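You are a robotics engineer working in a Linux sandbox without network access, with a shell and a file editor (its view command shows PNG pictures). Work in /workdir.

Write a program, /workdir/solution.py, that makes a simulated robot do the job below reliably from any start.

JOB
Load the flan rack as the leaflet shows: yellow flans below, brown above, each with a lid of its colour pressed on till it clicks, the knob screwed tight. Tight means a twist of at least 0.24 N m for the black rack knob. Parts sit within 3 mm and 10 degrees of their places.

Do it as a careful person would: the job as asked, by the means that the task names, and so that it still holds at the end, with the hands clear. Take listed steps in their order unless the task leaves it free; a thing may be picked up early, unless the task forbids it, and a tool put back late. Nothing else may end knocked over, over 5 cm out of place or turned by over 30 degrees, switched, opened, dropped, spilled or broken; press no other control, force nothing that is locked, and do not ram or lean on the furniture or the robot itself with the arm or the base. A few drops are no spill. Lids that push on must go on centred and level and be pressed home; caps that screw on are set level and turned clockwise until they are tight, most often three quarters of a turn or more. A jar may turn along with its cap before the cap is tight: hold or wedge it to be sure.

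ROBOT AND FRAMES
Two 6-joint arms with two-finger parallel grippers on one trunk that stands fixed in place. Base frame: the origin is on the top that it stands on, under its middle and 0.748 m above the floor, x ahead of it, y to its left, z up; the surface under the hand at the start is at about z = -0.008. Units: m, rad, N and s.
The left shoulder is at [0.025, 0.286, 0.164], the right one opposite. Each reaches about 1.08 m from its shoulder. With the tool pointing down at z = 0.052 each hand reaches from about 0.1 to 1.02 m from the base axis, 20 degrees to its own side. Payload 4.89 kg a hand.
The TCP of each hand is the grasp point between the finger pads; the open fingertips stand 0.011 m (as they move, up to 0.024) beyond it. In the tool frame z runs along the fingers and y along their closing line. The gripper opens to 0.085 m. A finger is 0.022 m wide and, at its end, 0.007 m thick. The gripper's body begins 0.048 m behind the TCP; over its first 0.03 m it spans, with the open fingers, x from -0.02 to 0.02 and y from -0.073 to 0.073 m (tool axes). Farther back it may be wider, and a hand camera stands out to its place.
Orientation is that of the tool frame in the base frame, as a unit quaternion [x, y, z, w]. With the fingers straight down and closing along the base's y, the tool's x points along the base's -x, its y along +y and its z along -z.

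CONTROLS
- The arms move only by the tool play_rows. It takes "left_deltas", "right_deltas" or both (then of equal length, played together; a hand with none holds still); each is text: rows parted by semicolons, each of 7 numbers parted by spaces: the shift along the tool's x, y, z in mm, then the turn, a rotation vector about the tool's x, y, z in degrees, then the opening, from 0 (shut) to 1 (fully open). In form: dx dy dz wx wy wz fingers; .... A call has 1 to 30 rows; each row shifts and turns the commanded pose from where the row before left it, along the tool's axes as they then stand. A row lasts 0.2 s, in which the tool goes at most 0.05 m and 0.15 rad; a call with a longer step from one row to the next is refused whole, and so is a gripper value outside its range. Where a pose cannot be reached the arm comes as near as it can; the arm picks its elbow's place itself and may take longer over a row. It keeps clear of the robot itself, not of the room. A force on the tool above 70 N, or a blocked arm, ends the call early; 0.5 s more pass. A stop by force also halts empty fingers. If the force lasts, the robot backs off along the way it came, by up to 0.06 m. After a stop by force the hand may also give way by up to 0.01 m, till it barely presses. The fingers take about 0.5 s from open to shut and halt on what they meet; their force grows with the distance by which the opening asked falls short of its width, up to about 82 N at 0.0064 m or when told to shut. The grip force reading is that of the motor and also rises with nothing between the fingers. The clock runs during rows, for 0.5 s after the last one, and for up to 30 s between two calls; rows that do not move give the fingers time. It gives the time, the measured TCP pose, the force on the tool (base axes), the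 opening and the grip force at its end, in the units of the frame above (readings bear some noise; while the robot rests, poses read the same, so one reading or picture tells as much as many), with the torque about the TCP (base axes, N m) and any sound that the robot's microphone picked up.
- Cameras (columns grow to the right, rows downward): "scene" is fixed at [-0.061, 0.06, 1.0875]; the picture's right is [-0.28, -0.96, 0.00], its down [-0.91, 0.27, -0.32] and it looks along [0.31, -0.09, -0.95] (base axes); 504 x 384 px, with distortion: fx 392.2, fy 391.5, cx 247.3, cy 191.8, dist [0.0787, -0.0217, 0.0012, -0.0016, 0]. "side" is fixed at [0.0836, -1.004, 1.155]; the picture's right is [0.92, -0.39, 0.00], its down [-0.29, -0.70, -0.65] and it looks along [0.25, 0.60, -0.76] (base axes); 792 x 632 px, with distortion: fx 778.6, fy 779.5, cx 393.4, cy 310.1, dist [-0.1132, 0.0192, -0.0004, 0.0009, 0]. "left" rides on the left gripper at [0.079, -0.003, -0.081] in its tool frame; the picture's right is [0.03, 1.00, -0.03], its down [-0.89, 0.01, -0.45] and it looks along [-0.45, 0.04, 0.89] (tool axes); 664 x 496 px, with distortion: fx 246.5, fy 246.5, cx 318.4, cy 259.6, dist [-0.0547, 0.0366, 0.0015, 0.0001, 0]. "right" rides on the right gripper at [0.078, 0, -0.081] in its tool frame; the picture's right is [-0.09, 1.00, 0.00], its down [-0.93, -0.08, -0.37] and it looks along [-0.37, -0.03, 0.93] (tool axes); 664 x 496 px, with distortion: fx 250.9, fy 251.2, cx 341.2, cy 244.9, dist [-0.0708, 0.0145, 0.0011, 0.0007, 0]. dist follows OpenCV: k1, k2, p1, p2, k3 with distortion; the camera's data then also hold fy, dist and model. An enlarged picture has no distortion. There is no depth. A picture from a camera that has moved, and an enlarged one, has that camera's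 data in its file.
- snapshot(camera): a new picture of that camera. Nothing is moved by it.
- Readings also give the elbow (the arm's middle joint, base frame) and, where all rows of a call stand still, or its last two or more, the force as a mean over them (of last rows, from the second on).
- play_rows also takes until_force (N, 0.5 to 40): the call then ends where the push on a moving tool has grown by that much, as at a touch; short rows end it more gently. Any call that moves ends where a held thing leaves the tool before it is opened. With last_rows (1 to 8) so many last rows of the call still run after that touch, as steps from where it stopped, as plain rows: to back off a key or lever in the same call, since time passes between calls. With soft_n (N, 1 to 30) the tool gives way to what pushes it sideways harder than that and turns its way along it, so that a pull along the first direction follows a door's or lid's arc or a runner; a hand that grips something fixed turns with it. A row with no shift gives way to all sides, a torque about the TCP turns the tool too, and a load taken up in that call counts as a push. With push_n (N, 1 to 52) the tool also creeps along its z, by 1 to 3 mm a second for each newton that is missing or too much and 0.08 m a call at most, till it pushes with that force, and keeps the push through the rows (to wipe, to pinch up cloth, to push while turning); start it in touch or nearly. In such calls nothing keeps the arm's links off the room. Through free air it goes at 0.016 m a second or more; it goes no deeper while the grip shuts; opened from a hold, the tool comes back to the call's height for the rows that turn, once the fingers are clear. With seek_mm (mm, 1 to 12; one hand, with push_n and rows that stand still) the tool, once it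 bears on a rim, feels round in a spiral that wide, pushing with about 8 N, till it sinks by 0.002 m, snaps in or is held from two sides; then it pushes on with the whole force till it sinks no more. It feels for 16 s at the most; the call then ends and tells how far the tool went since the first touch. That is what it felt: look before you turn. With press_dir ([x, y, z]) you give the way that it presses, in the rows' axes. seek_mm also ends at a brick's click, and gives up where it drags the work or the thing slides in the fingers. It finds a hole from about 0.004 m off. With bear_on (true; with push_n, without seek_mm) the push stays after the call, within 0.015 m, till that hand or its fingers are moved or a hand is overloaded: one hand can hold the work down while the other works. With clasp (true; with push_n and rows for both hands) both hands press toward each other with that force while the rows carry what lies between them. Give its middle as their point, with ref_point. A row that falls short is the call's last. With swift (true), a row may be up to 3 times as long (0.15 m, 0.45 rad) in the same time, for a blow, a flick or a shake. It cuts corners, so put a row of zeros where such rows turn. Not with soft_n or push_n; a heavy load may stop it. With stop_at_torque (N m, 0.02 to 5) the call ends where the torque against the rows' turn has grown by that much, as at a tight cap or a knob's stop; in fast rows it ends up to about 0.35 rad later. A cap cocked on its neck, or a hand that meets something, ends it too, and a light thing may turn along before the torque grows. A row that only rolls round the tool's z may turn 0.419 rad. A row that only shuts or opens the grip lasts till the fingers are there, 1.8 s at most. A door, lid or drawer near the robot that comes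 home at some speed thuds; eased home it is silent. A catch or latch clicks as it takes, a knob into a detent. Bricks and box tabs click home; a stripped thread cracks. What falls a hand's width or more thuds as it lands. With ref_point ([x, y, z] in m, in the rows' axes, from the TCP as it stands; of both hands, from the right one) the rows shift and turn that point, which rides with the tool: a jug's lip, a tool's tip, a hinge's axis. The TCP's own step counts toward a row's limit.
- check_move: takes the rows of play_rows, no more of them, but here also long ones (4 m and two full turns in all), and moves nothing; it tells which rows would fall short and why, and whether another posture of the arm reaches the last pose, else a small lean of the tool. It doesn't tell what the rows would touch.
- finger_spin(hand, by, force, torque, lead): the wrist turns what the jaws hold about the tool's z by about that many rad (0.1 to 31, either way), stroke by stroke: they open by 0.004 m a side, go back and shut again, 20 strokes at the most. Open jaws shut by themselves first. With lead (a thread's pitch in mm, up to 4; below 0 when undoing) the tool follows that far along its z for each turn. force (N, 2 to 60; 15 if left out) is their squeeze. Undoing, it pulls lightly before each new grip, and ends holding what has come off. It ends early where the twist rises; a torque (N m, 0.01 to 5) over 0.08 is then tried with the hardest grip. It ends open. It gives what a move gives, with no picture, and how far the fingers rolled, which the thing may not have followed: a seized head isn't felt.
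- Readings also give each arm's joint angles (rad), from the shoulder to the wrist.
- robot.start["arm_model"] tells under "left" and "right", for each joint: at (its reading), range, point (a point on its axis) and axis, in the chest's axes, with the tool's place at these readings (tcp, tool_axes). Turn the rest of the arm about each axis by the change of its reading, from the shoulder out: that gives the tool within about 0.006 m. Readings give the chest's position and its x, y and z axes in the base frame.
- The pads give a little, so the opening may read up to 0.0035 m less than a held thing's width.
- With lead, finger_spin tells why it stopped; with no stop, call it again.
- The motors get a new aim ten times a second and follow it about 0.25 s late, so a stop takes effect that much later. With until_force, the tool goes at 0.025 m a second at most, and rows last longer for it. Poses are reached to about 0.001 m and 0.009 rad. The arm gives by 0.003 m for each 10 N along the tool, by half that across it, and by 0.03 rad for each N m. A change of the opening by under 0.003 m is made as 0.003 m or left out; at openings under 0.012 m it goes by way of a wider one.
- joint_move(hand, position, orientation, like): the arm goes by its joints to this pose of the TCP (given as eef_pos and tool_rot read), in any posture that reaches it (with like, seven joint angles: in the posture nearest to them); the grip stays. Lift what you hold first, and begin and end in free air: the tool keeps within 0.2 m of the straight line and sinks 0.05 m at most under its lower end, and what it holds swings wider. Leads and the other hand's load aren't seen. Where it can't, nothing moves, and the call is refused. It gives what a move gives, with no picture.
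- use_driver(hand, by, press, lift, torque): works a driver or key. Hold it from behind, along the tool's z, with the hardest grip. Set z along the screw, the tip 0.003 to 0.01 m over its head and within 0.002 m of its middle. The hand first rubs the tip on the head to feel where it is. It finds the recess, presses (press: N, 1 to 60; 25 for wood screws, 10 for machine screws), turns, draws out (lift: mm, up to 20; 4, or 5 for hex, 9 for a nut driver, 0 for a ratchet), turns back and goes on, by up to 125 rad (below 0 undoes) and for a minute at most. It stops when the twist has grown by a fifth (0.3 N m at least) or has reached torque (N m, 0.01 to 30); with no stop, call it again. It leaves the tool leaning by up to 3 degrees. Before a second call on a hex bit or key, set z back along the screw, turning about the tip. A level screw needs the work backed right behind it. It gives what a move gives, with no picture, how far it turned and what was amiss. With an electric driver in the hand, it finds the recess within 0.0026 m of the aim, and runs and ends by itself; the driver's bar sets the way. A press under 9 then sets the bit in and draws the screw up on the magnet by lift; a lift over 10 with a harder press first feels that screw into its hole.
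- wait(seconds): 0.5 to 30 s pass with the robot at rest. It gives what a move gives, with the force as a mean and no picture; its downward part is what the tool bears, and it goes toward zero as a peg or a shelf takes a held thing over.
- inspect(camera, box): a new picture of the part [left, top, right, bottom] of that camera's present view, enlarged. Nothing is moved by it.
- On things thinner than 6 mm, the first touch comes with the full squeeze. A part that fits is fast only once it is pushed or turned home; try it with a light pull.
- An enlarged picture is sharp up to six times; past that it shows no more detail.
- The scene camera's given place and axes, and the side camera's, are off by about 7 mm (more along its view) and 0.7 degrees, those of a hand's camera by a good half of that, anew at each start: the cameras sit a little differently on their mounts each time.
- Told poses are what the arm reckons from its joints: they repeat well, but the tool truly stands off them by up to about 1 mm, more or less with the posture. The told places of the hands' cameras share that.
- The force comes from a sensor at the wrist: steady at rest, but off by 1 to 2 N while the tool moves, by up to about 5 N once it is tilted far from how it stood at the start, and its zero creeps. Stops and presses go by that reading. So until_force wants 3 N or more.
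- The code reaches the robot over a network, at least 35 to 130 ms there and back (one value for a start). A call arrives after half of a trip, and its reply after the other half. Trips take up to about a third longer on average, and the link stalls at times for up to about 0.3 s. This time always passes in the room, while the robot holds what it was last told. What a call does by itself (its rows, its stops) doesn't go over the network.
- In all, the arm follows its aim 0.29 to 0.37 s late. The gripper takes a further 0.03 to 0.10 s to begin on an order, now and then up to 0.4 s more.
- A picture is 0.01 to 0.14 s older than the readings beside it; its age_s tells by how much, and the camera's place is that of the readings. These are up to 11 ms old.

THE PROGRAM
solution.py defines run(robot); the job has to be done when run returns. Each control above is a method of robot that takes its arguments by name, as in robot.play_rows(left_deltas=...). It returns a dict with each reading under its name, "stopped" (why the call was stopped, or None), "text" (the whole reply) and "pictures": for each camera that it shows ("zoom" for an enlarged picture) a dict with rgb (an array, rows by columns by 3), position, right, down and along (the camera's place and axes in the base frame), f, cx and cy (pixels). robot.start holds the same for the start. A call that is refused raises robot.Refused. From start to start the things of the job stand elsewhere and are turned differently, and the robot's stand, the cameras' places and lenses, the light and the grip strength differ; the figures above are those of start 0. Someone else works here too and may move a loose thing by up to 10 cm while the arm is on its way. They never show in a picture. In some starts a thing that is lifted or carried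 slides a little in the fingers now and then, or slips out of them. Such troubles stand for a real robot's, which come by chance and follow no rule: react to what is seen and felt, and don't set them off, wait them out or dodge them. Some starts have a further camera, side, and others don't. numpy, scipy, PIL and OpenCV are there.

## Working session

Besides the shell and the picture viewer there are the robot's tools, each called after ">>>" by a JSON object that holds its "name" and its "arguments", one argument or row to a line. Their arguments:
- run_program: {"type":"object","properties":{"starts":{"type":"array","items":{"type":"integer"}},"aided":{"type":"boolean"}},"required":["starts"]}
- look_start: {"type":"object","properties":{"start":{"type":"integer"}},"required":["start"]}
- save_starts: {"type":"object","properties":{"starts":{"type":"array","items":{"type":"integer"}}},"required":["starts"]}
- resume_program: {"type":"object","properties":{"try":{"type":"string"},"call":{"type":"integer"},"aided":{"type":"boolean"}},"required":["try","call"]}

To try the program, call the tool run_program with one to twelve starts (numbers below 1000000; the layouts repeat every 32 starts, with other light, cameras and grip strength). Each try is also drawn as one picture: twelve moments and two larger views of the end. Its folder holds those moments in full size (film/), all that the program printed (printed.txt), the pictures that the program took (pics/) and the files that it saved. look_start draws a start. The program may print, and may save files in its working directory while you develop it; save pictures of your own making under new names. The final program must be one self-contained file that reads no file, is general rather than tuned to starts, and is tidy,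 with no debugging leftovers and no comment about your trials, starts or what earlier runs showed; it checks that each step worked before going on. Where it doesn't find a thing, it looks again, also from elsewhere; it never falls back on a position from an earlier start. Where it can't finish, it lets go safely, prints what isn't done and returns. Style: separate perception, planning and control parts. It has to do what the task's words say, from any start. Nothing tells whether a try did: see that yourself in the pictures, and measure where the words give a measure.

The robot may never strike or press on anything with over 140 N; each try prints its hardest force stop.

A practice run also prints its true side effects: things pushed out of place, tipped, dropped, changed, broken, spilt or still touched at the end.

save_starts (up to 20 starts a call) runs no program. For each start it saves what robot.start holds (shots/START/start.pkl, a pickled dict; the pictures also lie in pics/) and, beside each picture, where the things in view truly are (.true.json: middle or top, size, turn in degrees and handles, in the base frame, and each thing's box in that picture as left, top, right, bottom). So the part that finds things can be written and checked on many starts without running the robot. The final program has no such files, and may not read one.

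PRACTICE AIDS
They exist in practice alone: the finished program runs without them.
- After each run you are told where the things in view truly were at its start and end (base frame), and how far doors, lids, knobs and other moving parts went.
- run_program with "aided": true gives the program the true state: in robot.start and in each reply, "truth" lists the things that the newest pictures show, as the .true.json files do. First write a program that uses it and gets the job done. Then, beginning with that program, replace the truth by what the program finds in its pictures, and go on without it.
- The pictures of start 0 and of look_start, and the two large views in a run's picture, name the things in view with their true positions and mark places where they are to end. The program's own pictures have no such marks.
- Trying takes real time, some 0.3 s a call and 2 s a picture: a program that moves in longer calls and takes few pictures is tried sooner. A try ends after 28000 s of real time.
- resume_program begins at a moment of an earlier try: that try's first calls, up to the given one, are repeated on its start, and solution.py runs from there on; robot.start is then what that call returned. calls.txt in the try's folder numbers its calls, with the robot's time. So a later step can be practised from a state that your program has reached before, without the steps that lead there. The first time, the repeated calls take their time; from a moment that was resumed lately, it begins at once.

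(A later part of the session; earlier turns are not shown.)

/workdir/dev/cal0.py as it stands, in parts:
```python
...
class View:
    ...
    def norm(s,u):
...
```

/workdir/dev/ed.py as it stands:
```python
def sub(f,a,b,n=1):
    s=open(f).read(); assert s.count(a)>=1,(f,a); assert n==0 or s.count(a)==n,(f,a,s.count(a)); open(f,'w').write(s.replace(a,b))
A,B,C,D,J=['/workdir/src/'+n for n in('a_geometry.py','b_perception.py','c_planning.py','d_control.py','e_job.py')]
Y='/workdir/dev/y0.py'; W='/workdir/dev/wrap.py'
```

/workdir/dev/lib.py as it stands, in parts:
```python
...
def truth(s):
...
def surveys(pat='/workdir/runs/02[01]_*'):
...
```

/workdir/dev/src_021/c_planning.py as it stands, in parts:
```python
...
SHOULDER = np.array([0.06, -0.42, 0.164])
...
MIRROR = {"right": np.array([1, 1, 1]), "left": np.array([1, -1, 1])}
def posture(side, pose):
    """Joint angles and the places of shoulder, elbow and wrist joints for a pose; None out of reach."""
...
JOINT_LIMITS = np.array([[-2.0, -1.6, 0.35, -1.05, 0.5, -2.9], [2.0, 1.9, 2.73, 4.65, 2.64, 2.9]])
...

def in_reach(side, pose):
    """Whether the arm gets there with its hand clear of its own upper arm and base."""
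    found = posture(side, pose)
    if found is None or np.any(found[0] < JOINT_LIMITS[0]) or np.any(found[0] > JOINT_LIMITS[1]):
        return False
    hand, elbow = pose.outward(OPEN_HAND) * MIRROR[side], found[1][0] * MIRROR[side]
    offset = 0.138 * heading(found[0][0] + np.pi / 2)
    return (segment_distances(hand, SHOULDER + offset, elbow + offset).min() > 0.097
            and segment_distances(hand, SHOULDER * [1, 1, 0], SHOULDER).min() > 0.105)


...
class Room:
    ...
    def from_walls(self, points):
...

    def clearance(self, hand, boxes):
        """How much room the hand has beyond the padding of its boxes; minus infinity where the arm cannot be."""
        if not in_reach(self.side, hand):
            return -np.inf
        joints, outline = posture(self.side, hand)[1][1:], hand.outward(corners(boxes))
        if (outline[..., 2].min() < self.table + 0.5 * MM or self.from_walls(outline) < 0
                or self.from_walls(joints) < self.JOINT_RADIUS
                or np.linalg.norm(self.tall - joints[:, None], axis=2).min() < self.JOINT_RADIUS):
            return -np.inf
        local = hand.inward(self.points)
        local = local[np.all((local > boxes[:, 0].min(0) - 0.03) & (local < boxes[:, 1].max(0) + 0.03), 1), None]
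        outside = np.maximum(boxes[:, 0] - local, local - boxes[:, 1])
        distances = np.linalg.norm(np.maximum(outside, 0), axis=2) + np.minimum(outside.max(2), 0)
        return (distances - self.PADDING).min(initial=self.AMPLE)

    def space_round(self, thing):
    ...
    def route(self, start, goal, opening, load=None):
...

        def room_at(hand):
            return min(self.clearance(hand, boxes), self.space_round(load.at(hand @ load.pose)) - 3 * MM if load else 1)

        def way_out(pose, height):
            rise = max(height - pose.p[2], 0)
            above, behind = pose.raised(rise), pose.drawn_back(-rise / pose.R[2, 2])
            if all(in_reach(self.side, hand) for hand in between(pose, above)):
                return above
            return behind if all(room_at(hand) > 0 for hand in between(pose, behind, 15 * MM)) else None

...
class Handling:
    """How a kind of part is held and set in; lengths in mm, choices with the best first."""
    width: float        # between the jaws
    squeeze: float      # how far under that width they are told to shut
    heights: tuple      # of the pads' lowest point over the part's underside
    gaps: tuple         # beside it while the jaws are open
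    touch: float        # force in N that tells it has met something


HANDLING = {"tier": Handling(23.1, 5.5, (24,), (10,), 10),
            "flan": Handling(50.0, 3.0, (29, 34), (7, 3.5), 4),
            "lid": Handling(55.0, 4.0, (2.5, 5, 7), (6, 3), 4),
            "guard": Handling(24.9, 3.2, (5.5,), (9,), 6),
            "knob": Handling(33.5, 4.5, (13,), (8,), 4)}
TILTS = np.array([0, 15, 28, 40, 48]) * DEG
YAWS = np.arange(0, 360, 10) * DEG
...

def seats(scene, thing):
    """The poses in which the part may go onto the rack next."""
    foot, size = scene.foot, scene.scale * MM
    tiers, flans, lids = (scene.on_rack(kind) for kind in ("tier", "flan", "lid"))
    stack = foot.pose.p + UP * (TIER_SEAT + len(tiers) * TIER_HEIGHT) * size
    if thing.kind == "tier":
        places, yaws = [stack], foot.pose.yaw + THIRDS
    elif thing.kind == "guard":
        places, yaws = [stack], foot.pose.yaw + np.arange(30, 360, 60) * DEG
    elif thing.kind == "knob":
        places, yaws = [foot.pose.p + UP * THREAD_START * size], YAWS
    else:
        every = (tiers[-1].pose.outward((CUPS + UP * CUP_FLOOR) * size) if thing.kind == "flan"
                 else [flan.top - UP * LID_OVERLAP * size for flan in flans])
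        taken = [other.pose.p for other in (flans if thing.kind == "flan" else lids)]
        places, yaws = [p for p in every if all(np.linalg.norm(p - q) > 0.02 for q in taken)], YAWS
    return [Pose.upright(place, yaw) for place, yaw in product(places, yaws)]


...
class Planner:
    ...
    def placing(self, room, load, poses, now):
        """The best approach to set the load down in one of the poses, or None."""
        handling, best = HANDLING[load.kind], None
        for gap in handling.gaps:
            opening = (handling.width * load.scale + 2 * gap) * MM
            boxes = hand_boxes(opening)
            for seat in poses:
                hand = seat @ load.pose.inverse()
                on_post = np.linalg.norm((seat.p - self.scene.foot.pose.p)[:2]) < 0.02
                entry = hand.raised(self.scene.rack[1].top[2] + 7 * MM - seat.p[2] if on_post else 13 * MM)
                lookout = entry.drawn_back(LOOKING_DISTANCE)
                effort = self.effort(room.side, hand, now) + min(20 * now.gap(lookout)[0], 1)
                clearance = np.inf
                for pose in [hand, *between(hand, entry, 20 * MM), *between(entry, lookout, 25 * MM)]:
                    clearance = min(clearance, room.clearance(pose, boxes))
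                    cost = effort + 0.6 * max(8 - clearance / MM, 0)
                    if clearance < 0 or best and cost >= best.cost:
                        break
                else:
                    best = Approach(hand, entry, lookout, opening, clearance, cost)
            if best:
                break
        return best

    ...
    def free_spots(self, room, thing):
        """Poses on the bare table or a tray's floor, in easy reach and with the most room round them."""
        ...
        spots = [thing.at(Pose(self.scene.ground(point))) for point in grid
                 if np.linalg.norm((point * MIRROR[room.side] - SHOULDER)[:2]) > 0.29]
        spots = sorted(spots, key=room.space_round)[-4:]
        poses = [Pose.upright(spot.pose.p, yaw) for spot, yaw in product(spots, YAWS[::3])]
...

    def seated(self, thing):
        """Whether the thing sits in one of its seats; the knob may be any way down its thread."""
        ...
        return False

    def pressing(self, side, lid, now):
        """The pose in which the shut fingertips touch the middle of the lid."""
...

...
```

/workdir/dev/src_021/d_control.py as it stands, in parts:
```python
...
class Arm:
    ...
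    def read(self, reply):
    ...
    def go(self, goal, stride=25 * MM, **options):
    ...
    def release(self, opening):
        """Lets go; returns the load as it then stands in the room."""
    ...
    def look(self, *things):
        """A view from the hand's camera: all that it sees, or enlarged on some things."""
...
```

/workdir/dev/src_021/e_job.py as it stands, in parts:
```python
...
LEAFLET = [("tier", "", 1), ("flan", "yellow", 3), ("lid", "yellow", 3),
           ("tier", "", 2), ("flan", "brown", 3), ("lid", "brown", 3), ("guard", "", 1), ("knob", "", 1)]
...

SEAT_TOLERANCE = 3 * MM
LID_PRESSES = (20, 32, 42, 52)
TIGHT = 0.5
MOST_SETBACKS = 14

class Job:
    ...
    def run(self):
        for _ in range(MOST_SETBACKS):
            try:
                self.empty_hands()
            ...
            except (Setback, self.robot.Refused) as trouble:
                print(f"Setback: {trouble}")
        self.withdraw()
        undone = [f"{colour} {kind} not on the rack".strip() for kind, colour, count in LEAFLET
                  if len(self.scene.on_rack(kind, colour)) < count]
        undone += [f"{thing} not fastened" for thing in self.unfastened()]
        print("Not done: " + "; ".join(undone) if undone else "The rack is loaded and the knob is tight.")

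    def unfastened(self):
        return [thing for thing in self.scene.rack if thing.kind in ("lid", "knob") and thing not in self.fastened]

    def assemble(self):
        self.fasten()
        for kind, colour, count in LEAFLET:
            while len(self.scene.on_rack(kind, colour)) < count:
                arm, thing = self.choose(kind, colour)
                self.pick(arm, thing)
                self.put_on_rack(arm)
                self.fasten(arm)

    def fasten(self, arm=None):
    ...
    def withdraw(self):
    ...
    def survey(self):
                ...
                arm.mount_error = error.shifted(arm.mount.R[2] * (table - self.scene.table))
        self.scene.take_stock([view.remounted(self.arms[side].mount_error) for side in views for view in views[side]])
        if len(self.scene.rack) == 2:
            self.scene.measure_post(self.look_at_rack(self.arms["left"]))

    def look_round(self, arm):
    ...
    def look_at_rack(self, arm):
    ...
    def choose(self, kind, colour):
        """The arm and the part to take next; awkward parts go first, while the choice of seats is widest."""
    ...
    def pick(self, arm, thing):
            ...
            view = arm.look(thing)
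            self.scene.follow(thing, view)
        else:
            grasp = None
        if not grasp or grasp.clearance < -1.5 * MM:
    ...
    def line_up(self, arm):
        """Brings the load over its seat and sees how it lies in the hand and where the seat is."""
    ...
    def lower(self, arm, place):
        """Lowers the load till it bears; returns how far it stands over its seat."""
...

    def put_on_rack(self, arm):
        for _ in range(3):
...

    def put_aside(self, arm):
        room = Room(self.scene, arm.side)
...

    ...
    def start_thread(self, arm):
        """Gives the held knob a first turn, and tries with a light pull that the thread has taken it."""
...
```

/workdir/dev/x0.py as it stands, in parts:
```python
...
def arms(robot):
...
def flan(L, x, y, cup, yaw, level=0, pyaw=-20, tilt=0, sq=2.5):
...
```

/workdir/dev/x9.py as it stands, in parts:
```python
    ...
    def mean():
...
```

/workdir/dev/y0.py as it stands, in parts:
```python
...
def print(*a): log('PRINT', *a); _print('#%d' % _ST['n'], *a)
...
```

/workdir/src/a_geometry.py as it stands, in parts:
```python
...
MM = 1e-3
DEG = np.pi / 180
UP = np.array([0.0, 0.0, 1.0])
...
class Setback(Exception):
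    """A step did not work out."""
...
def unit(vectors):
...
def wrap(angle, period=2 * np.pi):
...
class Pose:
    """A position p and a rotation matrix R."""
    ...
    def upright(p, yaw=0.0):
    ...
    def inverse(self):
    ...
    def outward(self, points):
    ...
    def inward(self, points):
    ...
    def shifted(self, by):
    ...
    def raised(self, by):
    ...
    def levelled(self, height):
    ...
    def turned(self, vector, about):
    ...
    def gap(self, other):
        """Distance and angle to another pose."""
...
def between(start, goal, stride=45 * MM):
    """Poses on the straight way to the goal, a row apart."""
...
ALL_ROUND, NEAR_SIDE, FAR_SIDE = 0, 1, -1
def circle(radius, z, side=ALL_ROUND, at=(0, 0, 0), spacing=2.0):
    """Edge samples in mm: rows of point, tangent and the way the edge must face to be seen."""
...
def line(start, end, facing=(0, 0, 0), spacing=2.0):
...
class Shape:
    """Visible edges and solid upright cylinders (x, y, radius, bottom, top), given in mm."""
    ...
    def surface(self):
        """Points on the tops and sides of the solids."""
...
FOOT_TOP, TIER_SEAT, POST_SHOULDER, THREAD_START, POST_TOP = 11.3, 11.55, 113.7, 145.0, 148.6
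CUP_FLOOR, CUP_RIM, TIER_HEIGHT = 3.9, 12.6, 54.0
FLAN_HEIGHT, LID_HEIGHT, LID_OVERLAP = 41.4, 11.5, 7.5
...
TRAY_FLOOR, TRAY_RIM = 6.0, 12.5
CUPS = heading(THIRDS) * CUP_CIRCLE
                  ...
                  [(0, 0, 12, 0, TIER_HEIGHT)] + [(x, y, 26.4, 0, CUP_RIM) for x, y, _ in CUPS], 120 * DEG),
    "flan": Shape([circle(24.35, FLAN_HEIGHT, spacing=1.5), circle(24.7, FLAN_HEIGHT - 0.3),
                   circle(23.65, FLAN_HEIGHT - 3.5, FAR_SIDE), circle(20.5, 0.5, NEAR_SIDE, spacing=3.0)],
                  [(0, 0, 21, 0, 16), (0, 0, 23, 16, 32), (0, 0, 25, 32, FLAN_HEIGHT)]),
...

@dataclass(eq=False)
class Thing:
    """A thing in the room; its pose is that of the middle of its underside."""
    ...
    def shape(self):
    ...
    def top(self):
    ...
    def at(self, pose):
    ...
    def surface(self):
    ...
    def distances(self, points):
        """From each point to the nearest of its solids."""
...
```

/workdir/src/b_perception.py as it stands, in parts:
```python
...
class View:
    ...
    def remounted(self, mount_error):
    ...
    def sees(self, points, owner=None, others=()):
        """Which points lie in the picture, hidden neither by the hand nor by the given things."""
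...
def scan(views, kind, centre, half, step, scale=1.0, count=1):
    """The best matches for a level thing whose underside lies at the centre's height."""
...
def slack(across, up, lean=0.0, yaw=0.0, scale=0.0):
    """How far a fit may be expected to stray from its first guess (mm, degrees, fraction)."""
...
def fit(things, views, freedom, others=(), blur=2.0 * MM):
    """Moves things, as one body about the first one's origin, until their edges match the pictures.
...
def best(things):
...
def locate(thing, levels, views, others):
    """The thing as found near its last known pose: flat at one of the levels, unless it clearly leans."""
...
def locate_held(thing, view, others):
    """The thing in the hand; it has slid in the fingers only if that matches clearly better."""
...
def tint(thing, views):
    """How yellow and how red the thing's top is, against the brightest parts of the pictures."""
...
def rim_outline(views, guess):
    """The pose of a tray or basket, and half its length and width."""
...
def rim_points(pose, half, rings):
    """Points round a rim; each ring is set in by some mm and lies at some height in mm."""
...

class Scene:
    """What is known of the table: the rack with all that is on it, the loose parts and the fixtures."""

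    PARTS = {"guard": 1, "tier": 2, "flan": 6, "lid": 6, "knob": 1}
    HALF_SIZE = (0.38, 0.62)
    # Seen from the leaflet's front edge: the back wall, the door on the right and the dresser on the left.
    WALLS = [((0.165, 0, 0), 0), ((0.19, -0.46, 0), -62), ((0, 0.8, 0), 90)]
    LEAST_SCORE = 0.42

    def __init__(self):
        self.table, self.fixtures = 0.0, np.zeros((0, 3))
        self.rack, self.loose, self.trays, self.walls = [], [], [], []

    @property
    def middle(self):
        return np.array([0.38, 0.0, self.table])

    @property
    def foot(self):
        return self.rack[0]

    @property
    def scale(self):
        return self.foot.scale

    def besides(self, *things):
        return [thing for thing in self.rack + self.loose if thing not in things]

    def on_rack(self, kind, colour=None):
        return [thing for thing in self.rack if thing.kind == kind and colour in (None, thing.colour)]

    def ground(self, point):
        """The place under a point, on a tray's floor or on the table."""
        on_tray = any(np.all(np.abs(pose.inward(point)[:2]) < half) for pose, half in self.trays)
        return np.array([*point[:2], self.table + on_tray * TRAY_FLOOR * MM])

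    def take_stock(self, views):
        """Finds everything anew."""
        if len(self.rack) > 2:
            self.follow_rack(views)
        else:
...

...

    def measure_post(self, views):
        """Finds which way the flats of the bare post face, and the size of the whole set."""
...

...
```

View /workdir/dev/m.png

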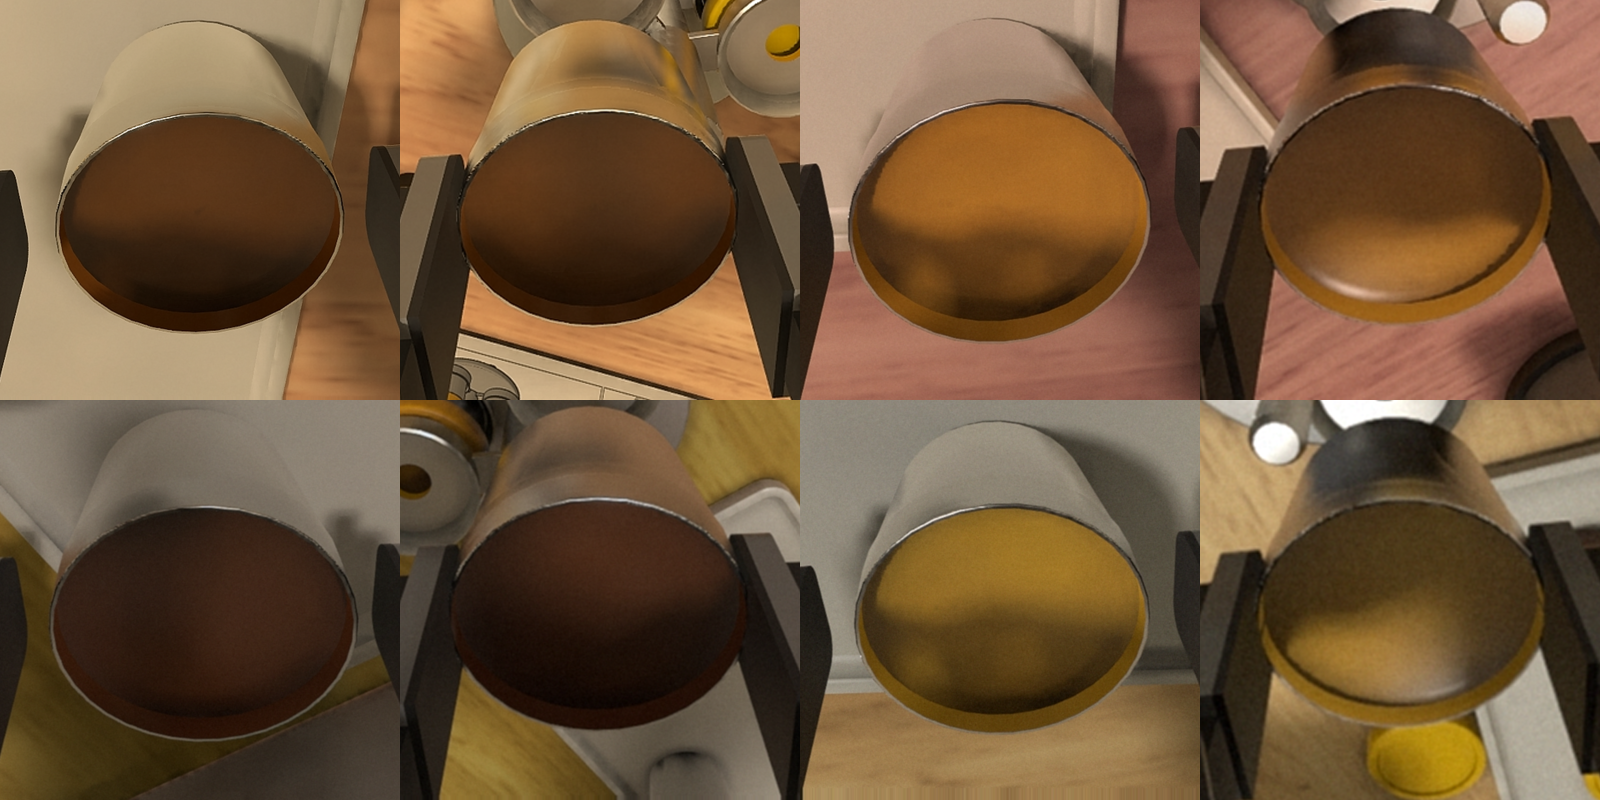

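```bash
cd /workdir/dev && cat > e2.py <<'E'
from ed import *
sub(A,'''    "flan": Shape([circle(24.35, FLAN_HEIGHT, spacing=1.5), circle(24.7, FLAN_HEIGHT - 0.3),
                   circle(23.65, FLAN_HEIGHT - 3.5, FAR_SIDE), circle(20.5, 0.5, NEAR_SIDE, spacing=3.0)],''',
'''    "flan": Shape([circle(24.2, FLAN_HEIGHT, spacing=1.0), circle(24.7, FLAN_HEIGHT - 0.3, FAR_SIDE),
                   circle(23.9, FLAN_HEIGHT - 3.9, FAR_SIDE, spacing=1.0), circle(20.7, 0.5, NEAR_SIDE, spacing=1.5)],''')
s=open(B).read()
s=s[:s.index('class Scene:')]+'''class Scene:
    """What is known of the table: the rack with all that is on it, the loose parts and the fixtures."""

    PARTS = {"guard": 1, "tier": 2, "flan": 6, "lid": 6, "knob": 1}
    HALF_SIZE = (0.38, 0.62)
    # Seen from the leaflet's front edge: the back wall, the door on the right and the dresser on the left.
    WALLS = [((0.165, 0, 0), 0), ((0.19, -0.46, 0), -62), ((0, 0.8, 0), 90)]
    LEAST_SCORE = 0.42

    def __init__(self):
        self.table, self.fixtures = 0.0, np.zeros((0, 3))
        self.rack, self.loose, self.trays, self.walls = [], [], [], []

    @property
    def middle(self):
        return np.array([0.38, 0.0, self.table])

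    @property
    def foot(self):
        return self.rack[0]

    @property
    def post(self):
        return self.rack[1]

    @property
    def scale(self):
        return self.foot.scale

    def besides(self, *things):
        return [thing for thing in self.rack + self.loose if thing not in things]

    def on_rack(self, kind, colour=None):
        return [thing for thing in self.rack if thing.kind == kind and colour in (None, thing.colour)]

    def from_post(self, point):
        return np.linalg.norm((point - self.foot.pose.p)[:2])

    def ground(self, point):
        """The place under a point, on a tray's floor or on the table."""
        on_tray = any(np.all(np.abs(pose.inward(point)[:2]) < half) for pose, half in self.trays)
        return np.array([*point[:2], self.table + on_tray * TRAY_FLOOR * MM])

    def levels(self, thing):
        """The heights at which the thing may stand flat."""
        if self.from_post(thing.pose.p) < self.foot.radius and thing.pose.p[2] > self.table + 9 * MM:
            return thing.pose.p[2:]
        return self.table + np.array([0, TRAY_FLOOR, TRAY_RIM - 0.7]) * MM

    def open_seats(self, kind):
        """The poses on the rack that wait for a part of this kind."""
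        tiers, size = self.on_rack("tier"), self.scale * MM
        if kind == "flan":
            seats = [tiers[-1].pose @ Pose(cup * size) for cup in CUPS + UP * CUP_FLOOR]
        elif kind == "lid":
            seats = [flan.pose.raised((FLAN_HEIGHT - LID_OVERLAP) * size) for flan in self.on_rack("flan")]
        else:
            height = THREAD_START if kind == "knob" else TIER_SEAT + len(tiers) * TIER_HEIGHT
            seats = [self.foot.pose @ Pose.upright(UP * height * size, 30 * DEG * (kind == "guard"))]
        return [seat for seat in seats if all(seat.gap(thing.pose)[0] > 0.02 for thing in self.on_rack(kind))]

    def adopt(self, thing):
        """Counts a loose thing to the rack if it sits in an open seat; the knob may be any way down its thread."""
        for seat in self.open_seats(thing.kind):
            off = seat.inverse() @ thing.pose
            twist = wrap(off.yaw, thing.shape.period) if thing.shape.period else 0.0
            if (np.hypot(*off.p[:2]) < 3.5 * MM and off.lean < 7 * DEG and abs(twist) < 7 * DEG
                    and (-12 if thing.kind == "knob" else -5) * MM < off.p[2] < 5 * MM):
                play = off.p * {"flan": (1, 1, 0), "lid": (1, 1, 0), "knob": UP}.get(thing.kind, 0)
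                thing.pose = seat @ Pose.upright(play, off.yaw)
                self.loose.remove(thing)
                self.rack.append(thing)
                return True
        return False

    # ---- keeping up with things from close by

    def follow(self, thing, view, others=(), earlier=()):
        """Updates the thing's pose from a new view, and from earlier ones too if it has not moved since."""
        others = [*self.besides(thing), *others]
        found = locate(replace(thing, scale=self.scale), self.levels(thing), [view], others)
        if found.score < self.LEAST_SCORE:
            raise Setback(f"the {thing} is not where it was")
        if earlier and found.pose.lean > DEG and found.pose.near(thing.pose, 4 * MM, 5 * DEG):
            found, = fit([found], [*earlier, view], slack(2, 2, 3, 2, 0.005), others, 1 * MM)
        thing.pose, thing.scale = found.pose, found.scale

    def follow_rack(self, views, others=()):
        moved = fit(self.rack, views, slack(2, 0, 0, 2 if self.on_rack("tier") else 0.3), others, 2.5 * MM)
        if moved[0].score < 0.35:
            raise Setback("the rack is not where it was")
        self.move_rack(moved[0].pose)

    def rack_at(self, pose):
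        change = pose @ self.foot.pose.inverse()
        return [thing.at(change @ thing.pose) for thing in self.rack]

    def move_rack(self, pose):
        for thing, moved in zip(self.rack, self.rack_at(pose)):
            thing.pose = moved.pose

    def follow_knob(self, knob, view):
        """Finds how far down its thread the knob is."""
        guesses = [knob.at(self.foot.pose.raised((THREAD_START - depth) * self.scale * MM)) for depth in range(0, 12, 2)]
        found = best(fit([guess], [view], slack(0.3, 1, scale=0.005), blur=1 * MM)[0] for guess in guesses)
        if found.score < self.LEAST_SCORE:
            self.rack.remove(knob)
            raise Setback("the knob is not on its thread")
        knob.pose = found.pose

    def check_around(self, point, view):
        """Makes sure that the loose parts in plain sight round a point have stayed in their places."""
        for thing in self.loose:
            others = self.besides(thing)
            if np.linalg.norm(thing.pose.p - point) < 0.2 and view.sees(thing.surface(), None, others).mean() > 0.8:
                if fit([thing], [view], slack(2, 2, 3, 2), others)[0].score < 0.3:
                    raise Setback(f"the {thing} is not where it was")

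    # ---- finding everything anew

    def find_rack(self, views):
        """Finds the rack roughly, from views of the whole table."""
        if not self.on_rack("tier"):
            guess = scan(views, "foot", self.middle, self.HALF_SIZE, 2 * MM)
            foot, = fit(guess, views, slack(4, 0, scale=0.03), blur=3 * MM)
            self.rack = [foot, replace(foot, kind="post")]
        else:
            places = scan(views, "foot", self.foot.pose.p, 0.2, 2 * MM, self.scale, 3)
            poses = [self.foot.pose.shifted(place.pose.p - self.foot.pose.p).turned(UP * yaw, place.pose.p)
                     for place in places for yaw in np.arange(-48, 49, 12) * DEG]
            foot = best(fit(self.rack_at(pose), views, slack(3, 0, 0, 5), blur=3 * MM)[0] for pose in [self.foot.pose])
            if foot.score < self.LEAST_SCORE:
                foot = best(fit(self.rack_at(pose), views, slack(3, 0, 0, 5), blur=3 * MM)[0] for pose in poses)
        if foot.score < self.LEAST_SCORE:
            raise Setback("the rack is not in sight")
        self.move_rack(foot.pose)

    def measure_rack(self, views):
        """Finds the rack exactly; while it is bare, which way the post's flats face and the size of the set."""
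        if self.on_rack("tier"):
            return self.follow_rack(views)
        freedom = slack(1.5, 0.5, 0, 20, 0.01)
        trials = [fit(self.rack_at(Pose.upright(self.foot.pose.p, yaw)), views, freedom, blur=1 * MM)
                  for yaw in np.arange(0, 120, 20) * DEG]
        self.rack = fit(max(trials, key=lambda things: things[0].score), views, freedom, blur=0.5 * MM)
        return self.move_rack(self.foot.pose.levelled(self.table))

    def find_fixtures(self, views):
        """Finds the leaflet's stand, which tells where the walls are, the basket with its heap, and the trays."""
        leaflet, = scan(views, "leaflet", self.middle + [0.17, 0, 0], (0.2, 0.45), 4 * MM)
        front = Pose.upright(leaflet.pose.p, wrap(leaflet.pose.yaw, np.pi))
        stand = best(fit([leaflet.at(front @ Pose([0, y * MM, 0]))], views, slack(8, 0, 0, 2), blur=3 * MM)[0]
                     for y in (-16, 0, 16)).pose
        basket, = scan(views, "basket", stand.outward([-0.115, 0.505, 0]), (0.24, 0.2), 4 * MM)
        trays = [tray for tray in scan(views, "tray", self.middle, self.HALF_SIZE, 4 * MM, count=3)
                 if tray.score > 0.3 and tray.pose.gap(basket.pose)[0] > 0.12]
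        self.trays = [rim_outline(views, tray) for tray in trays[:2]]
        points = [rim_points(*tray, [(0, TRAY_RIM), (4, TRAY_RIM), (7, TRAY_FLOOR + 1)]) for tray in self.trays]
        points.append(rim_points(*rim_outline(views, basket), [(3, 35), (0, 56), (25, 75), (50, 90), (75, 90)]))
        face = [line((0.57 * z, -216, z), (0.57 * z, 216, z), spacing=15) for z in range(0, 275, 15)]
        sides = [line((0.57 * z, y, z), (160, y, z), spacing=8) for z in range(0, 275, 8) for y in (-216, 216)]
        wall_box = [line((125, -400, z), (125, 30, z), spacing=15) for z in range(580, 750, 20)]
        self.fixtures = np.vstack([*points, stand.outward(np.vstack(face + sides + wall_box)[:, :3] * MM)])
        self.walls = [stand @ Pose.upright(place, facing * DEG) for place, facing in self.WALLS]

    def find_in_seats(self, views, kind, colour):
        """Looks whether a part already lies in an open seat, rightly or askew."""
        for seat in self.open_seats(kind):
            thing = locate(Thing(kind, seat, self.scale, colour), seat.p[2:], views, self.rack)
            if thing.score > self.LEAST_SCORE + 0.08:
                self.loose.append(thing)
                self.adopt(thing)

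    def find_parts(self, views, kind):
        """Looks for all parts of a kind that are still missing."""
        missing = self.PARTS[kind] - sum(thing.kind == kind for thing in self.besides())
        coloured = kind in ("flan", "lid")
        guesses = scan(views, kind, self.middle + UP * 5 * MM * coloured, self.HALF_SIZE,
                       (1.4 if kind == "knob" else 1.8) * MM, self.scale, missing + 10) if missing else []
        for guess in guesses:
            near = [view for view in views if unit(view.camera.p - guess.pose.p)[2] > 0.65]
            column = guess.pose.p + UP * np.arange(4)[:, None] * 5 * MM
            if (not missing or guess.score < 0.35 or coloured and tint(guess, near)[1] < 0.05
                    or any(wall.inward(guess.pose.p)[0] > -0.03 for wall in self.walls)
                    or any(thing.distances(column).min() < 5 * MM for thing in self.besides())):
                continue
            guess = guess.at(Pose(self.ground(guess.pose.p), guess.pose.R))
            thing = locate(guess, self.levels(guess), near, self.rack)
            if coloured:
                thing.colour = "yellow" if tint(thing, near)[0] > 0.22 else "brown"
            if thing.score > self.LEAST_SCORE:
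                self.loose.append(replace(thing, scale=self.scale))
                missing -= 1
'''
open(B,'w').write(s)
E
python e2.py && cat > t30.py <<'E'
from lib import *
for n,(s,V,z) in enumerate(surveys()):
    if n%2!=int(sys.argv[1]): continue
    t0=time.time(); S=Scene(); S.table=z; T=truth(s); S.find_rack(V); S.find_fixtures(V)
    for t in S.rack: t.scale=T[0].scale
    for k in S.PARTS: S.find_parts(V,k)
    o=[]
    for t in T:
        if t.kind=='foot': continue
        f=min(S.loose,key=lambda f:f.pose.gap(t.pose)[0]); d=(f.pose.p-t.pose.p)/MM
        if str(f)!=str(t) or np.hypot(*d[:2])>(13 if t.kind=='tier' else 2) or abs(d[2])>2 or t.score>1 or f.pose.lean>DEG or f.score<.55: o.append('%s/%s %s l%.0f/%.0f %.2f;'%(t,f.kind,d.round(1),t.score,f.pose.lean/DEG,f.score))
    print(s,len(S.loose),'%.0fs'%(time.time()-t0),'knob %.2f'%S.loose[-1].score,*o,flush=True)
E
export OMP_NUM_THREADS=1 OPENBLAS_NUM_THREADS=1; time (timeout 560 python t30.py 0 > a.txt 2>&1 & timeout 560 python t30.py 1 > b.txt 2>&1; wait); cat a.txt b.txt
```

```text
0 16 42s knob 0.79 yellow lid/lid [-1.3 -1.  -6.4] l0/0 0.57;
1 16 41s knob 0.83 yellow lid/lid [ 1.7 -0.5 -6.3] l0/0 0.52; yellow lid/lid [ 1.4 -1.8 -6.3] l0/0 0.53;
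11 16 40s knob 0.82
13 16 41s knob 0.85
3 16 41s knob 0.83
5 16 42s knob 0.84 yellow lid/lid [ 1.  -1.8 -5.4] l0/0 0.50;
8 16 42s knob 0.84
15 16 41s knob 0.76 yellow lid/lid [-1.2 -0.2 -4.2] l0/4 0.69; yellow lid/lid [ 0.2 -0.3 -2.6] l0/8 0.59;
19 16 41s knob 0.85
24 16 42s knob 0.88 yellow lid/lid [-1.8 -2.1 -5.8] l0/0 0.62; brown lid/lid [0.  0.8 6. ] l9/0 0.70; brown lid/lid [-0.2  1.2  0.2] l8/0 0.63;
6 15 41s knob 0.42 brown flan/flan [125.1   8.3   2.8] l11/0 0.76; yellow lid/flan [11.  -1.4 -2.7] l0/11 0.72;
10 16 41s knob 0.87 brown lid/lid [ 1.5 -0.1  0.5] l9/0 0.55;
12 16 39s knob 0.87 yellow lid/lid [ 1.4 -0.5  5.7] l9/9 0.71; yellow lid/lid [ 0.1 -0.9 -5.7] l0/0 0.59;
2 16 42s knob 0.89 yellow lid/lid [ 0.2 -1.8 -5.2] l0/0 0.63; yellow lid/lid [-0.5 -1.6 -5.2] l0/0 0.67; brown lid/lid [-1.5 -2.9 -5.2] l0/0 0.67;
4 15 43s knob 0.79 guard/guard [-1.   2.  -0.6] l0/0 0.64; brown lid/lid [108.7  -8.8  -0.6] l0/0 0.64;
7 16 42s knob 0.86 yellow lid/lid [ 3.6  0.1 -5.9] l0/0 0.54; yellow lid/lid [ 2.8 -1.4 -5.9] l0/0 0.54; brown lid/lid [2.8 0.3 0.1] l0/0 0.65; brown lid/lid [2.2 0.4 0.1] l0/0 0.64;
9 16 43s knob 0.78 yellow lid/lid [ 2.3 -1.6 -0.9] l0/0 0.60; yellow lid/lid [ 1.6 -1.7 -6.9] l0/0 0.50;
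17 16 42s knob 0.83 brown flan/flan [-0.6 -6.5  7.2] l13/15 0.76; yellow lid/lid [ 0.5 -0.4 -2.8] l0/6 0.69; yellow lid/lid [ 0.1 -1.7 -6.7] l0/0 0.47;
21 16 40s knob 0.78 brown flan/flan [-1.7 -4.1  6.6] l13/13 0.75; yellow lid/lid [-0.8  0.2 -6.3] l0/0 0.65; yellow lid/lid [ 0.3 -0.5 -6.3] l0/0 0.60;
29 16 43s knob 0.81 yellow lid/lid [-1.4 -1.5 -6. ] l0/0 0.62; yellow lid/lid [ 0.3 -0.7 -5.1] l0/7 0.63; brown lid/lid [-2.  -1.9 -6. ] l0/0 0.67;
real	6m59.211s
user	13m40.731s
sys	0m6.220s
```

```bash
cd /workdir/dev && cat > t31.py <<'E'
from lib import *
R=[]
for n,(s,V,z) in enumerate(surveys()):
    if n%2!=int(sys.argv[1]): continue
    S=Scene(); S.table=z; T=truth(s); S.find_rack(V); S.find_fixtures(V); sc=T[0].scale
    for kind in('flan','lid'):
        for g in scan(V,kind,S.middle+UP*5*MM,S.HALF_SIZE,1.8*MM,sc,16):
            if g.score<.25: continue
            t=min(T,key=lambda t:np.hypot(*(t.pose.p-g.pose.p)[:2])); d=np.hypot(*(t.pose.p-g.pose.p)[:2]); ok=t.kind==kind and d<12*MM
            r=[s,kind=='lid',ok,t.score*ok,g.score,tint(g,V)[1]]; g=g.at(Pose(S.ground(g.pose.p)))
            for th in(.65,.5):
                near=[v for v in V if unit(v.camera.p-g.pose.p)[2]>th and v.sees(g.top[None])[0]]
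                a,=fit([g],near,slack(3,0,0,5),S.rack,3*MM); b,=fit([g],near,slack(4,5,8,5),S.rack,3*MM)
                r+=[len(near),a.score,b.score,b.pose.lean/DEG,(b.pose.p[2]-z)/MM]
            R.append(r)
np.save('t31_%s.npy'%sys.argv[1],np.array(R,float))
E
export OMP_NUM_THREADS=1 OPENBLAS_NUM_THREADS=1; time (timeout 560 python t31.py 0 > a.txt 2>&1 & timeout 560 python t31.py 1 > b.txt 2>&1; wait); cat a.txt b.txt; python - <<'E'
import numpy as np
np.set_printoptions(precision=2,suppress=True,linewidth=200)
R=np.vstack([np.load('/workdir/dev/t31_%d.npy'%k) for k in(0,1)])
print('s lid ok tilt scan tint | n flat free lean z | n flat free lean z')
for lid in(0,1):
    A=R[(R[:,1]==lid)&(R[:,2]==1)]; F=R[(R[:,1]==lid)&(R[:,2]==0)&(R[:,5]>.05)]
    print(len(A),len(F)); print(A[np.argsort(A[:,12:14].max(1))[:5]]); print(A[np.argsort(A[:,4])[:3]]); print(F[np.argsort(-F[:,12:14].max(1))[:6]])
    print('gain', np.sort((A[:,13]-A[:,12])[A[:,3]<1])[-6:], (A[:,13]-A[:,12])[A[:,3]>1])
E
```

```text
s lid ok tilt scan tint | n flat free lean z | n flat free lean z
120 154
[[29.    0.    1.    0.    0.72  0.52  8.    0.66  0.66  1.04  5.62  8.    0.66  0.66  1.04  5.62]
 [29.    0.    1.    0.    0.74  0.67  9.    0.66  0.67  1.77  5.33  9.    0.66  0.67  1.77  5.33]
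 [19.    0.    1.    0.    0.69  0.4   5.    0.63  0.68  1.62  4.82  7.    0.66  0.68  1.6   5.49]
 [ 0.    0.    1.    0.    0.72  0.64  6.    0.68  0.68  2.54  6.5   6.    0.68  0.68  2.54  6.5 ]
 [19.    0.    1.    0.    0.71  0.61  6.    0.68  0.68  1.16  5.98  7.    0.68  0.69  1.02  6.07]]
[[17.    0.    1.    0.    0.58  0.48  4.    0.59  0.77  1.29 11.29  6.    0.54  0.77  0.71 11.94]
 [17.    0.    1.   13.    0.59  0.49  6.    0.57  0.76 14.57 10.87  6.    0.57  0.76 14.57 10.87]
 [ 6.    0.    1.   11.    0.61  0.53  5.    0.63  0.79 11.41  9.93  5.    0.63  0.79 11.41  9.93]]
[[  6.     0.     0.     0.     0.62   0.65   2.     0.6    0.74   9.58   3.01   2.     0.6    0.74   9.58   3.01]
 [  7.     0.     0.     0.     0.56   0.79   4.     0.44   0.71   6.21 -21.51   4.     0.44   0.71   6.21 -21.51]
 [ 10.     0.     0.     0.     0.58   0.48   2.     0.65   0.7    4.98  -0.22   2.     0.65   0.7    4.98  -0.22]
 [ 12.     0.     0.     0.     0.55   0.42   3.     0.49   0.65  11.77  -6.15   4.     0.42   0.69  12.8  -12.35]
 [ 24.     0.     0.     0.     0.66   0.85   3.     0.43   0.66  11.13 -10.83   3.     0.43   0.66  11.13 -10.83]
 [  6.     0.     0.     0.     0.42   0.43   3.     0.51   0.66  10.22 -11.52   3.     0.51   0.66  10.22 -11.52]]
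gain [0.03 0.03 0.04 0.04 0.05 0.22] [0.16 0.19 0.15]
120 136
[[ 5.    1.    1.    0.    0.86  0.81  5.    0.5   0.53  1.02  4.13  7.    0.54  0.54  2.29  6.13]
 [17.    1.    1.    0.    0.83  0.81  4.    0.46  0.49  3.27  4.7   6.    0.54  0.54  2.07  6.18]
 [ 9.    1.    1.    0.    0.82  0.8   6.    0.5   0.56  8.43  3.46  8.    0.55  0.55  5.53  6.09]
 [19.    1.    1.    0.    0.8   0.73  6.    0.5   0.56  8.59  3.78  7.    0.49  0.55  4.84  3.76]
 [ 8.    1.    1.    0.    0.84  0.74  5.    0.48  0.5   3.61  4.78  7.    0.55  0.55  0.95  5.35]]
[[17.    1.    1.    0.    0.65  0.28  3.    0.6   0.65  6.53 10.18  3.    0.6   0.65  6.53 10.18]
 [24.    1.    1.    9.    0.65  0.29  3.    0.69  0.71 13.07  8.72  3.    0.69  0.71 13.07  8.72]
 [21.    1.    1.    0.    0.66  0.26  3.    0.71  0.71  4.16 -1.95  4.    0.69  0.7   1.91  0.14]]
[[ 6.    1.    0.    0.    0.62  0.09  5.    0.62  0.63  1.33 -1.37  7.    0.65  0.65  0.19 -0.87]
 [ 8.    1.    0.    0.    0.57  0.07  5.    0.62  0.63  1.   -2.2   6.    0.62  0.63  2.57 -1.71]
 [12.    1.    0.    0.    0.6   0.12  4.    0.62  0.62  4.84 -0.75  6.    0.63  0.63  3.88 -0.56]
 [15.    1.    0.    0.    0.58  0.1   2.    0.64  0.65  6.42 -0.51  3.    0.63  0.63  0.78  0.38]
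 [10.    1.    0.    0.    0.55  0.08  6.    0.57  0.59  1.48 -2.99  8.    0.61  0.62  1.03 -1.84]
 [12.    1.    0.    0.    0.52  0.15  3.    0.59  0.6   4.37 -2.1   4.    0.6   0.62  4.6  -0.05]]
gain [0.06 0.06 0.06 0.06 0.06 0.13] [0.03 0.02 0.06 0.09]
real	2m12.449s
user	4m17.749s
sys	0m2.888s
```

```bash
cd /workdir/dev && cat > e3.py <<'E'
from ed import *
s=open(B).read()
s=s[:s.index('    def find_parts(')]+'''    def missing(self, kind):
        return self.PARTS[kind] - sum(thing.kind == kind for thing in self.besides())

    def find_parts(self, views):
        """Looks for all parts that are missing; flans and lids look alike, so the better match goes first."""
        for kinds, level, step in ((["guard"], 0, 1.8), (["tier"], 0, 1.8), (["flan", "lid"], 5, 1.8), (["knob"], 0, 1.4)):
            guesses = [guess for kind in kinds if self.missing(kind)
                       for guess in scan(views, kind, self.middle + UP * level * MM, self.HALF_SIZE, step * MM, self.scale, 16)]
            for guess in sorted(guesses, key=lambda guess: -guess.score):
                if self.missing(guess.kind) and guess.score > 0.35 and self.is_vacant(guess.pose.p):
                    self.examine(guess, [view for view in views if unit(view.camera.p - guess.pose.p)[2] > 0.5])

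    def is_vacant(self, point):
        column = point + UP * np.arange(4)[:, None] * 5 * MM
        return (all(wall.inward(point)[0] < -0.03 for wall in self.walls)
                and all(thing.distances(column).min() > 5 * MM for thing in self.besides()))

    def examine(self, guess, views):
        """Takes a guess among the loose parts if its edges and its colour bear it out."""
        guess = guess.at(Pose(self.ground(guess.pose.p), guess.pose.R))
        flat, = fit([guess], views, slack(3, 0, 0, 5), self.rack, 3 * MM)
        free, = fit([guess], views, slack(4, 5, 8, 5), self.rack, 3 * MM)
        thing = free if free.score > flat.score + 0.08 and free.pose.p[2] > self.table - 2 * MM else flat
        if thing.kind in ("flan", "lid"):
            yellow, red = tint(thing, views)
            thing.colour = "yellow" if yellow > 0.22 else "brown"
            thing.score *= red > 0.05
        if thing.score > self.LEAST_SCORE:
            self.loose.append(thing)
'''
open(B,'w').write(s)
sub(B,'''            foot = best(fit(self.rack_at(pose), views, slack(3, 0, 0, 5), blur=3 * MM)[0] for pose in [self.foot.pose])
            if foot.score < self.LEAST_SCORE:
                foot = best(fit(self.rack_at(pose), views, slack(3, 0, 0, 5), blur=3 * MM)[0] for pose in poses)
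''','''            for pose in [self.foot.pose, *poses]:
                foot = fit(self.rack_at(pose), views, slack(3, 0, 0, 5), blur=3 * MM)[0]
                if foot.score > self.LEAST_SCORE:
                    break
''')
sub(B,'for yaw in np.arange(-48, 49, 12) * DEG]','for yaw in sorted(np.arange(-60, 61, 6) * DEG, key=abs)]')

# ---- planning
s=open(C).read()
a=s.index('def seats('); b=s.index('@dataclass\nclass Approach')
s=s[:a]+'''def seats(scene, thing):
    """The poses in which the part may go onto the rack next, turned every way that its shape allows."""
    yaws = np.arange(0, 359 * DEG, thing.shape.period) if thing.shape.period else YAWS
    return [Pose.upright(seat.p, yaw + seat.yaw * bool(thing.shape.period))
            for seat, yaw in product(scene.open_seats(thing.kind), yaws)]


'''+s[b:]
a=s.index('    def seated('); b=s.index('    def pressing(')
s=s[:a]+s[b:]
open(C,'w').write(s)
sub(C,'''def in_reach(side, pose):
    """Whether the arm gets there with its hand clear of its own upper arm and base."""
    found = posture(side, pose)
    if found is None or np.any(found[0] < JOINT_LIMITS[0]) or np.any(found[0] > JOINT_LIMITS[1]):
        return False''','''def in_reach(side, pose, leeway=0.0):
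    """Whether the arm gets there with its hand clear of its own upper arm and base; leeway is in rad."""
    found = posture(side, pose)
    if found is None or np.abs(found[0] - found[0].clip(*JOINT_LIMITS)).max() > leeway:
        return False''')
sub(C,'.min() > 0.097','.min() > 0.097 - 0.1 * leeway')
sub(C,'.min() > 0.105)','.min() > 0.105 - 0.1 * leeway)')
sub(C,'def clearance(self, hand, boxes):','def clearance(self, hand, boxes, leeway=0.0):')
sub(C,'if not in_reach(self.side, hand):','if not in_reach(self.side, hand, leeway):')
sub(C,'''        def room_at(hand):
            return min(self.clearance(hand, boxes), self.space_round(load.at(hand @ load.pose)) - 3 * MM if load else 1)
''','''        def leeway(hand):
            return 0.2 * hand.near(start, 0.15, 0.5) * (not in_reach(self.side, start))

        def room_at(hand):
            round_load = self.space_round(load.at(hand @ load.pose)) - 3 * MM if load else np.inf
            return min(self.clearance(hand, boxes, leeway(hand)), round_load)
''')
sub(C,'if all(in_reach(self.side, hand) for hand in between(pose, above)):','if all(in_reach(self.side, hand, leeway(hand)) for hand in between(pose, above)):')
sub(C,'''    touch: float        # force in N that tells it has met something
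''','''    touch: float        # force in N that tells it has met something
    tolerance: float    # how far over its seat it may come to bear
''')
sub(C,'(10,), 10)','(10,), 10, 5)'); sub(C,'(7, 3.5), 4)','(7, 3.5), 4, 4.5)'); sub(C,'(6, 3), 4)','(6, 3), 4, 3)'); sub(C,'(9,), 6)','(9,), 6, 4.5)'); sub(C,'(8,), 4)','(8,), 4, 4.5)')
sub(C,'''                on_post = np.linalg.norm((seat.p - self.scene.foot.pose.p)[:2]) < 0.02
                entry = hand.raised(self.scene.rack[1].top[2] + 7''','''                on_post = self.scene.from_post(seat.p) < 0.02
                entry = hand.raised(self.scene.post.top[2] + 7''')
sub(C,'''                 if np.linalg.norm((point * MIRROR[room.side] - SHOULDER)[:2]) > 0.29]''','''                 if np.linalg.norm((point * MIRROR[room.side] - SHOULDER)[:2]) > 0.29
                 and room.from_walls(point) > 0.17 + thing.radius]''')

# ---- job
sub(J,'SEAT_TOLERANCE = 3 * MM\n','')
sub(J,'MOST_SETBACKS = 14','MOST_SETBACKS, MOST_IN_A_ROW = 20, 5')
sub(J,'''        for _ in range(MOST_SETBACKS):
            try:''','''        progress = []
        while len(progress) < MOST_SETBACKS and progress.count(len(self.scene.rack)) < MOST_IN_A_ROW:
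            try:''')
sub(J,'''                print(f"Setback: {trouble}")
        self.withdraw()
        undone = [f"{colour} {kind} not on the rack".strip() for kind, colour, count in LEAFLET
                  if len(self.scene.on_rack(kind, colour)) < count]
''','''                print(f"Setback: {trouble}")
                progress.append(len(self.scene.rack))
        self.withdraw()
        undone = [f"{colour} {kind} not on the rack".strip() for kind, colour in self.steps_left()]
''')
sub(J,'''    def unfastened(self):''','''    def steps_left(self):
        return [(kind, colour) for kind, colour, count in LEAFLET if len(self.scene.on_rack(kind, colour)) < count]

    def unfastened(self):''')
sub(J,'''        for kind, colour, count in LEAFLET:
            while len(self.scene.on_rack(kind, colour)) < count:
                arm, thing = self.choose(kind, colour)
                self.pick(arm, thing)
                self.put_on_rack(arm)
                self.fasten(arm)
''','''        while self.steps_left():
            arm, thing = self.choose(*self.steps_left()[0])
            self.pick(arm, thing)
            self.put_on_rack(arm)
            self.fasten(arm)
''')
sub(J,'''        self.scene.take_stock([view.remounted(self.arms[side].mount_error) for side in views for view in views[side]])
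        if len(self.scene.rack) == 2:
            self.scene.measure_post(self.look_at_rack(self.arms["left"]))
''','''        views = [view.remounted(self.arms[side].mount_error) for side in views for view in views[side]]
        self.scene.loose = []
        self.scene.find_fixtures(views)
        self.scene.find_rack(views)
        close_views = self.look_at_rack(self.arms["left"])
        self.scene.measure_rack(close_views)
        for step in self.steps_left()[:1]:
            self.scene.find_in_seats(close_views, *step)
        self.scene.find_parts(views)
''')
sub(J,'''            scene.follow(thing, view)
            arm.load.pose = arm.pose.inverse() @ thing.pose
''','''            thing = locate_held(thing, view, scene.rack)
            arm.load.pose = arm.pose.inverse() @ thing.pose
            if thing.score < scene.LEAST_SCORE:
                raise Setback(f"the {thing} has shifted in the fingers")
''')
s=open(J).read()
a=s.index('    def put_on_rack('); b=s.index('    def put_aside(')
s=s[:a]+'''    def set_in(self, arm, place):
        """Lowers the load into its seat, feeling round for it if need be; tells whether it went in."""
        tolerance = HANDLING[arm.load.kind].tolerance * MM
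        if arm.go(place.entry, until_force=8):
            return False
        if self.lower(arm, place) > tolerance:
            arm.follow([arm.aim] * 5, push_n=8, seek_mm=4, press_dir=(-UP @ arm.aim.R).tolist())
            if not arm.clicked and self.lower(arm, place) > tolerance:
                return False
        return arm.load.kind != "knob" or self.start_thread(arm)

    def put_on_rack(self, arm):
        arm.clicked = False
        for _ in range(3):
            place = self.line_up(arm)
            if self.set_in(arm, place):
                break
            arm.go(arm.aim.raised(max(place.entry.p[2] - arm.aim.p[2], 10 * MM)), 5 * MM, soft_n=2)
        else:
            self.planner.failed.append(place.hand)
            raise Setback(f"the {arm.load} does not go into its seat")
        thing = arm.release(place.opening)
        if arm.clicked:
            self.fastened.append(thing)
        arm.go(arm.aim.raised(50 * MM))
        self.scene.loose.append(thing)
        view = arm.look(thing, self.scene.rack[-1])
        self.scene.follow_rack([view], [thing])
        self.scene.follow(thing, view)
        if not self.scene.adopt(thing):
            raise Setback(f"the {thing} does not sit in its seat")

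'''+s[b:]
open(J,'w').write(s)
E
python e3.py; sed -i 's/    for k in S.PARTS: S.find_parts(V,k)/    S.find_parts(V)/' t30.py
export OMP_NUM_THREADS=1 OPENBLAS_NUM_THREADS=1; time (timeout 560 python t30.py 0 > a.txt 2>&1 & timeout 560 python t30.py 1 > b.txt 2>&1; wait); cat a.txt b.txt
```

```text
0 16 22s knob 0.76
1 16 21s knob 0.82 yellow lid/lid [ 1.1  0.2 -0.3] l0/0 0.54;
11 16 22s knob 0.81
13 16 23s knob 0.85
3 16 21s knob 0.83
5 16 21s knob 0.83
8 16 21s knob 0.77
15 16 20s knob 0.74 yellow lid/lid [ 0.6  0.2 -0.9] l0/0 0.54;
19 16 21s knob 0.79 yellow lid/lid [ 0.4  0.3 -0.6] l0/0 0.49;
24 16 21s knob 0.88 brown lid/lid [-0.4 -1.8  0.2] l9/0 0.69; brown lid/lid [-0.1  0.9  0.2] l8/0 0.61;
6 16 21s knob 0.86 brown flan/flan [-2.  -3.7  6.8] l11/12 0.79;
10 16 21s knob 0.83 brown lid/lid [ 1.1 -0.7  0.5] l9/0 0.56;
12 16 21s knob 0.86 yellow lid/lid [ 0.4 -1.   2.3] l9/0 0.62;
2 16 22s knob 0.87
4 15 21s knob 0.78 guard/guard [-1.   2.  -0.6] l0/0 0.63; brown lid/lid [108.8  -8.8  -0.6] l0/0 0.65;
7 16 21s knob 0.83 yellow lid/lid [2.  1.3 0.1] l0/0 0.53; yellow lid/lid [2.4 0.3 0.1] l0/0 0.52; brown lid/lid [2.9 0.4 0.1] l0/0 0.66; brown lid/lid [2.2 0.6 0.1] l0/0 0.62;
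9 16 21s knob 0.78 yellow lid/lid [ 2.4 -1.6 -0.9] l0/0 0.59; yellow lid/lid [ 1.5 -2.  -0.9] l0/0 0.55;
17 16 21s knob 0.80 brown flan/flan [-0.7 -6.5  7.1] l13/15 0.76; yellow lid/lid [ 0.7 -0.9 -0.7] l0/0 0.54; yellow lid/lid [ 0.5 -0.3 -0.7] l0/0 0.54; brown lid/lid [-1.3 -2.3 -6.7] l0/0 0.60;
21 16 21s knob 0.78 brown flan/flan [-1.7 -4.1  6.6] l13/13 0.75;
29 16 20s knob 0.78 yellow lid/lid [ 0.6 -0.1 -4. ] l0/8 0.62;
real	3m35.001s
user	6m58.434s
sys	0m6.783s
```

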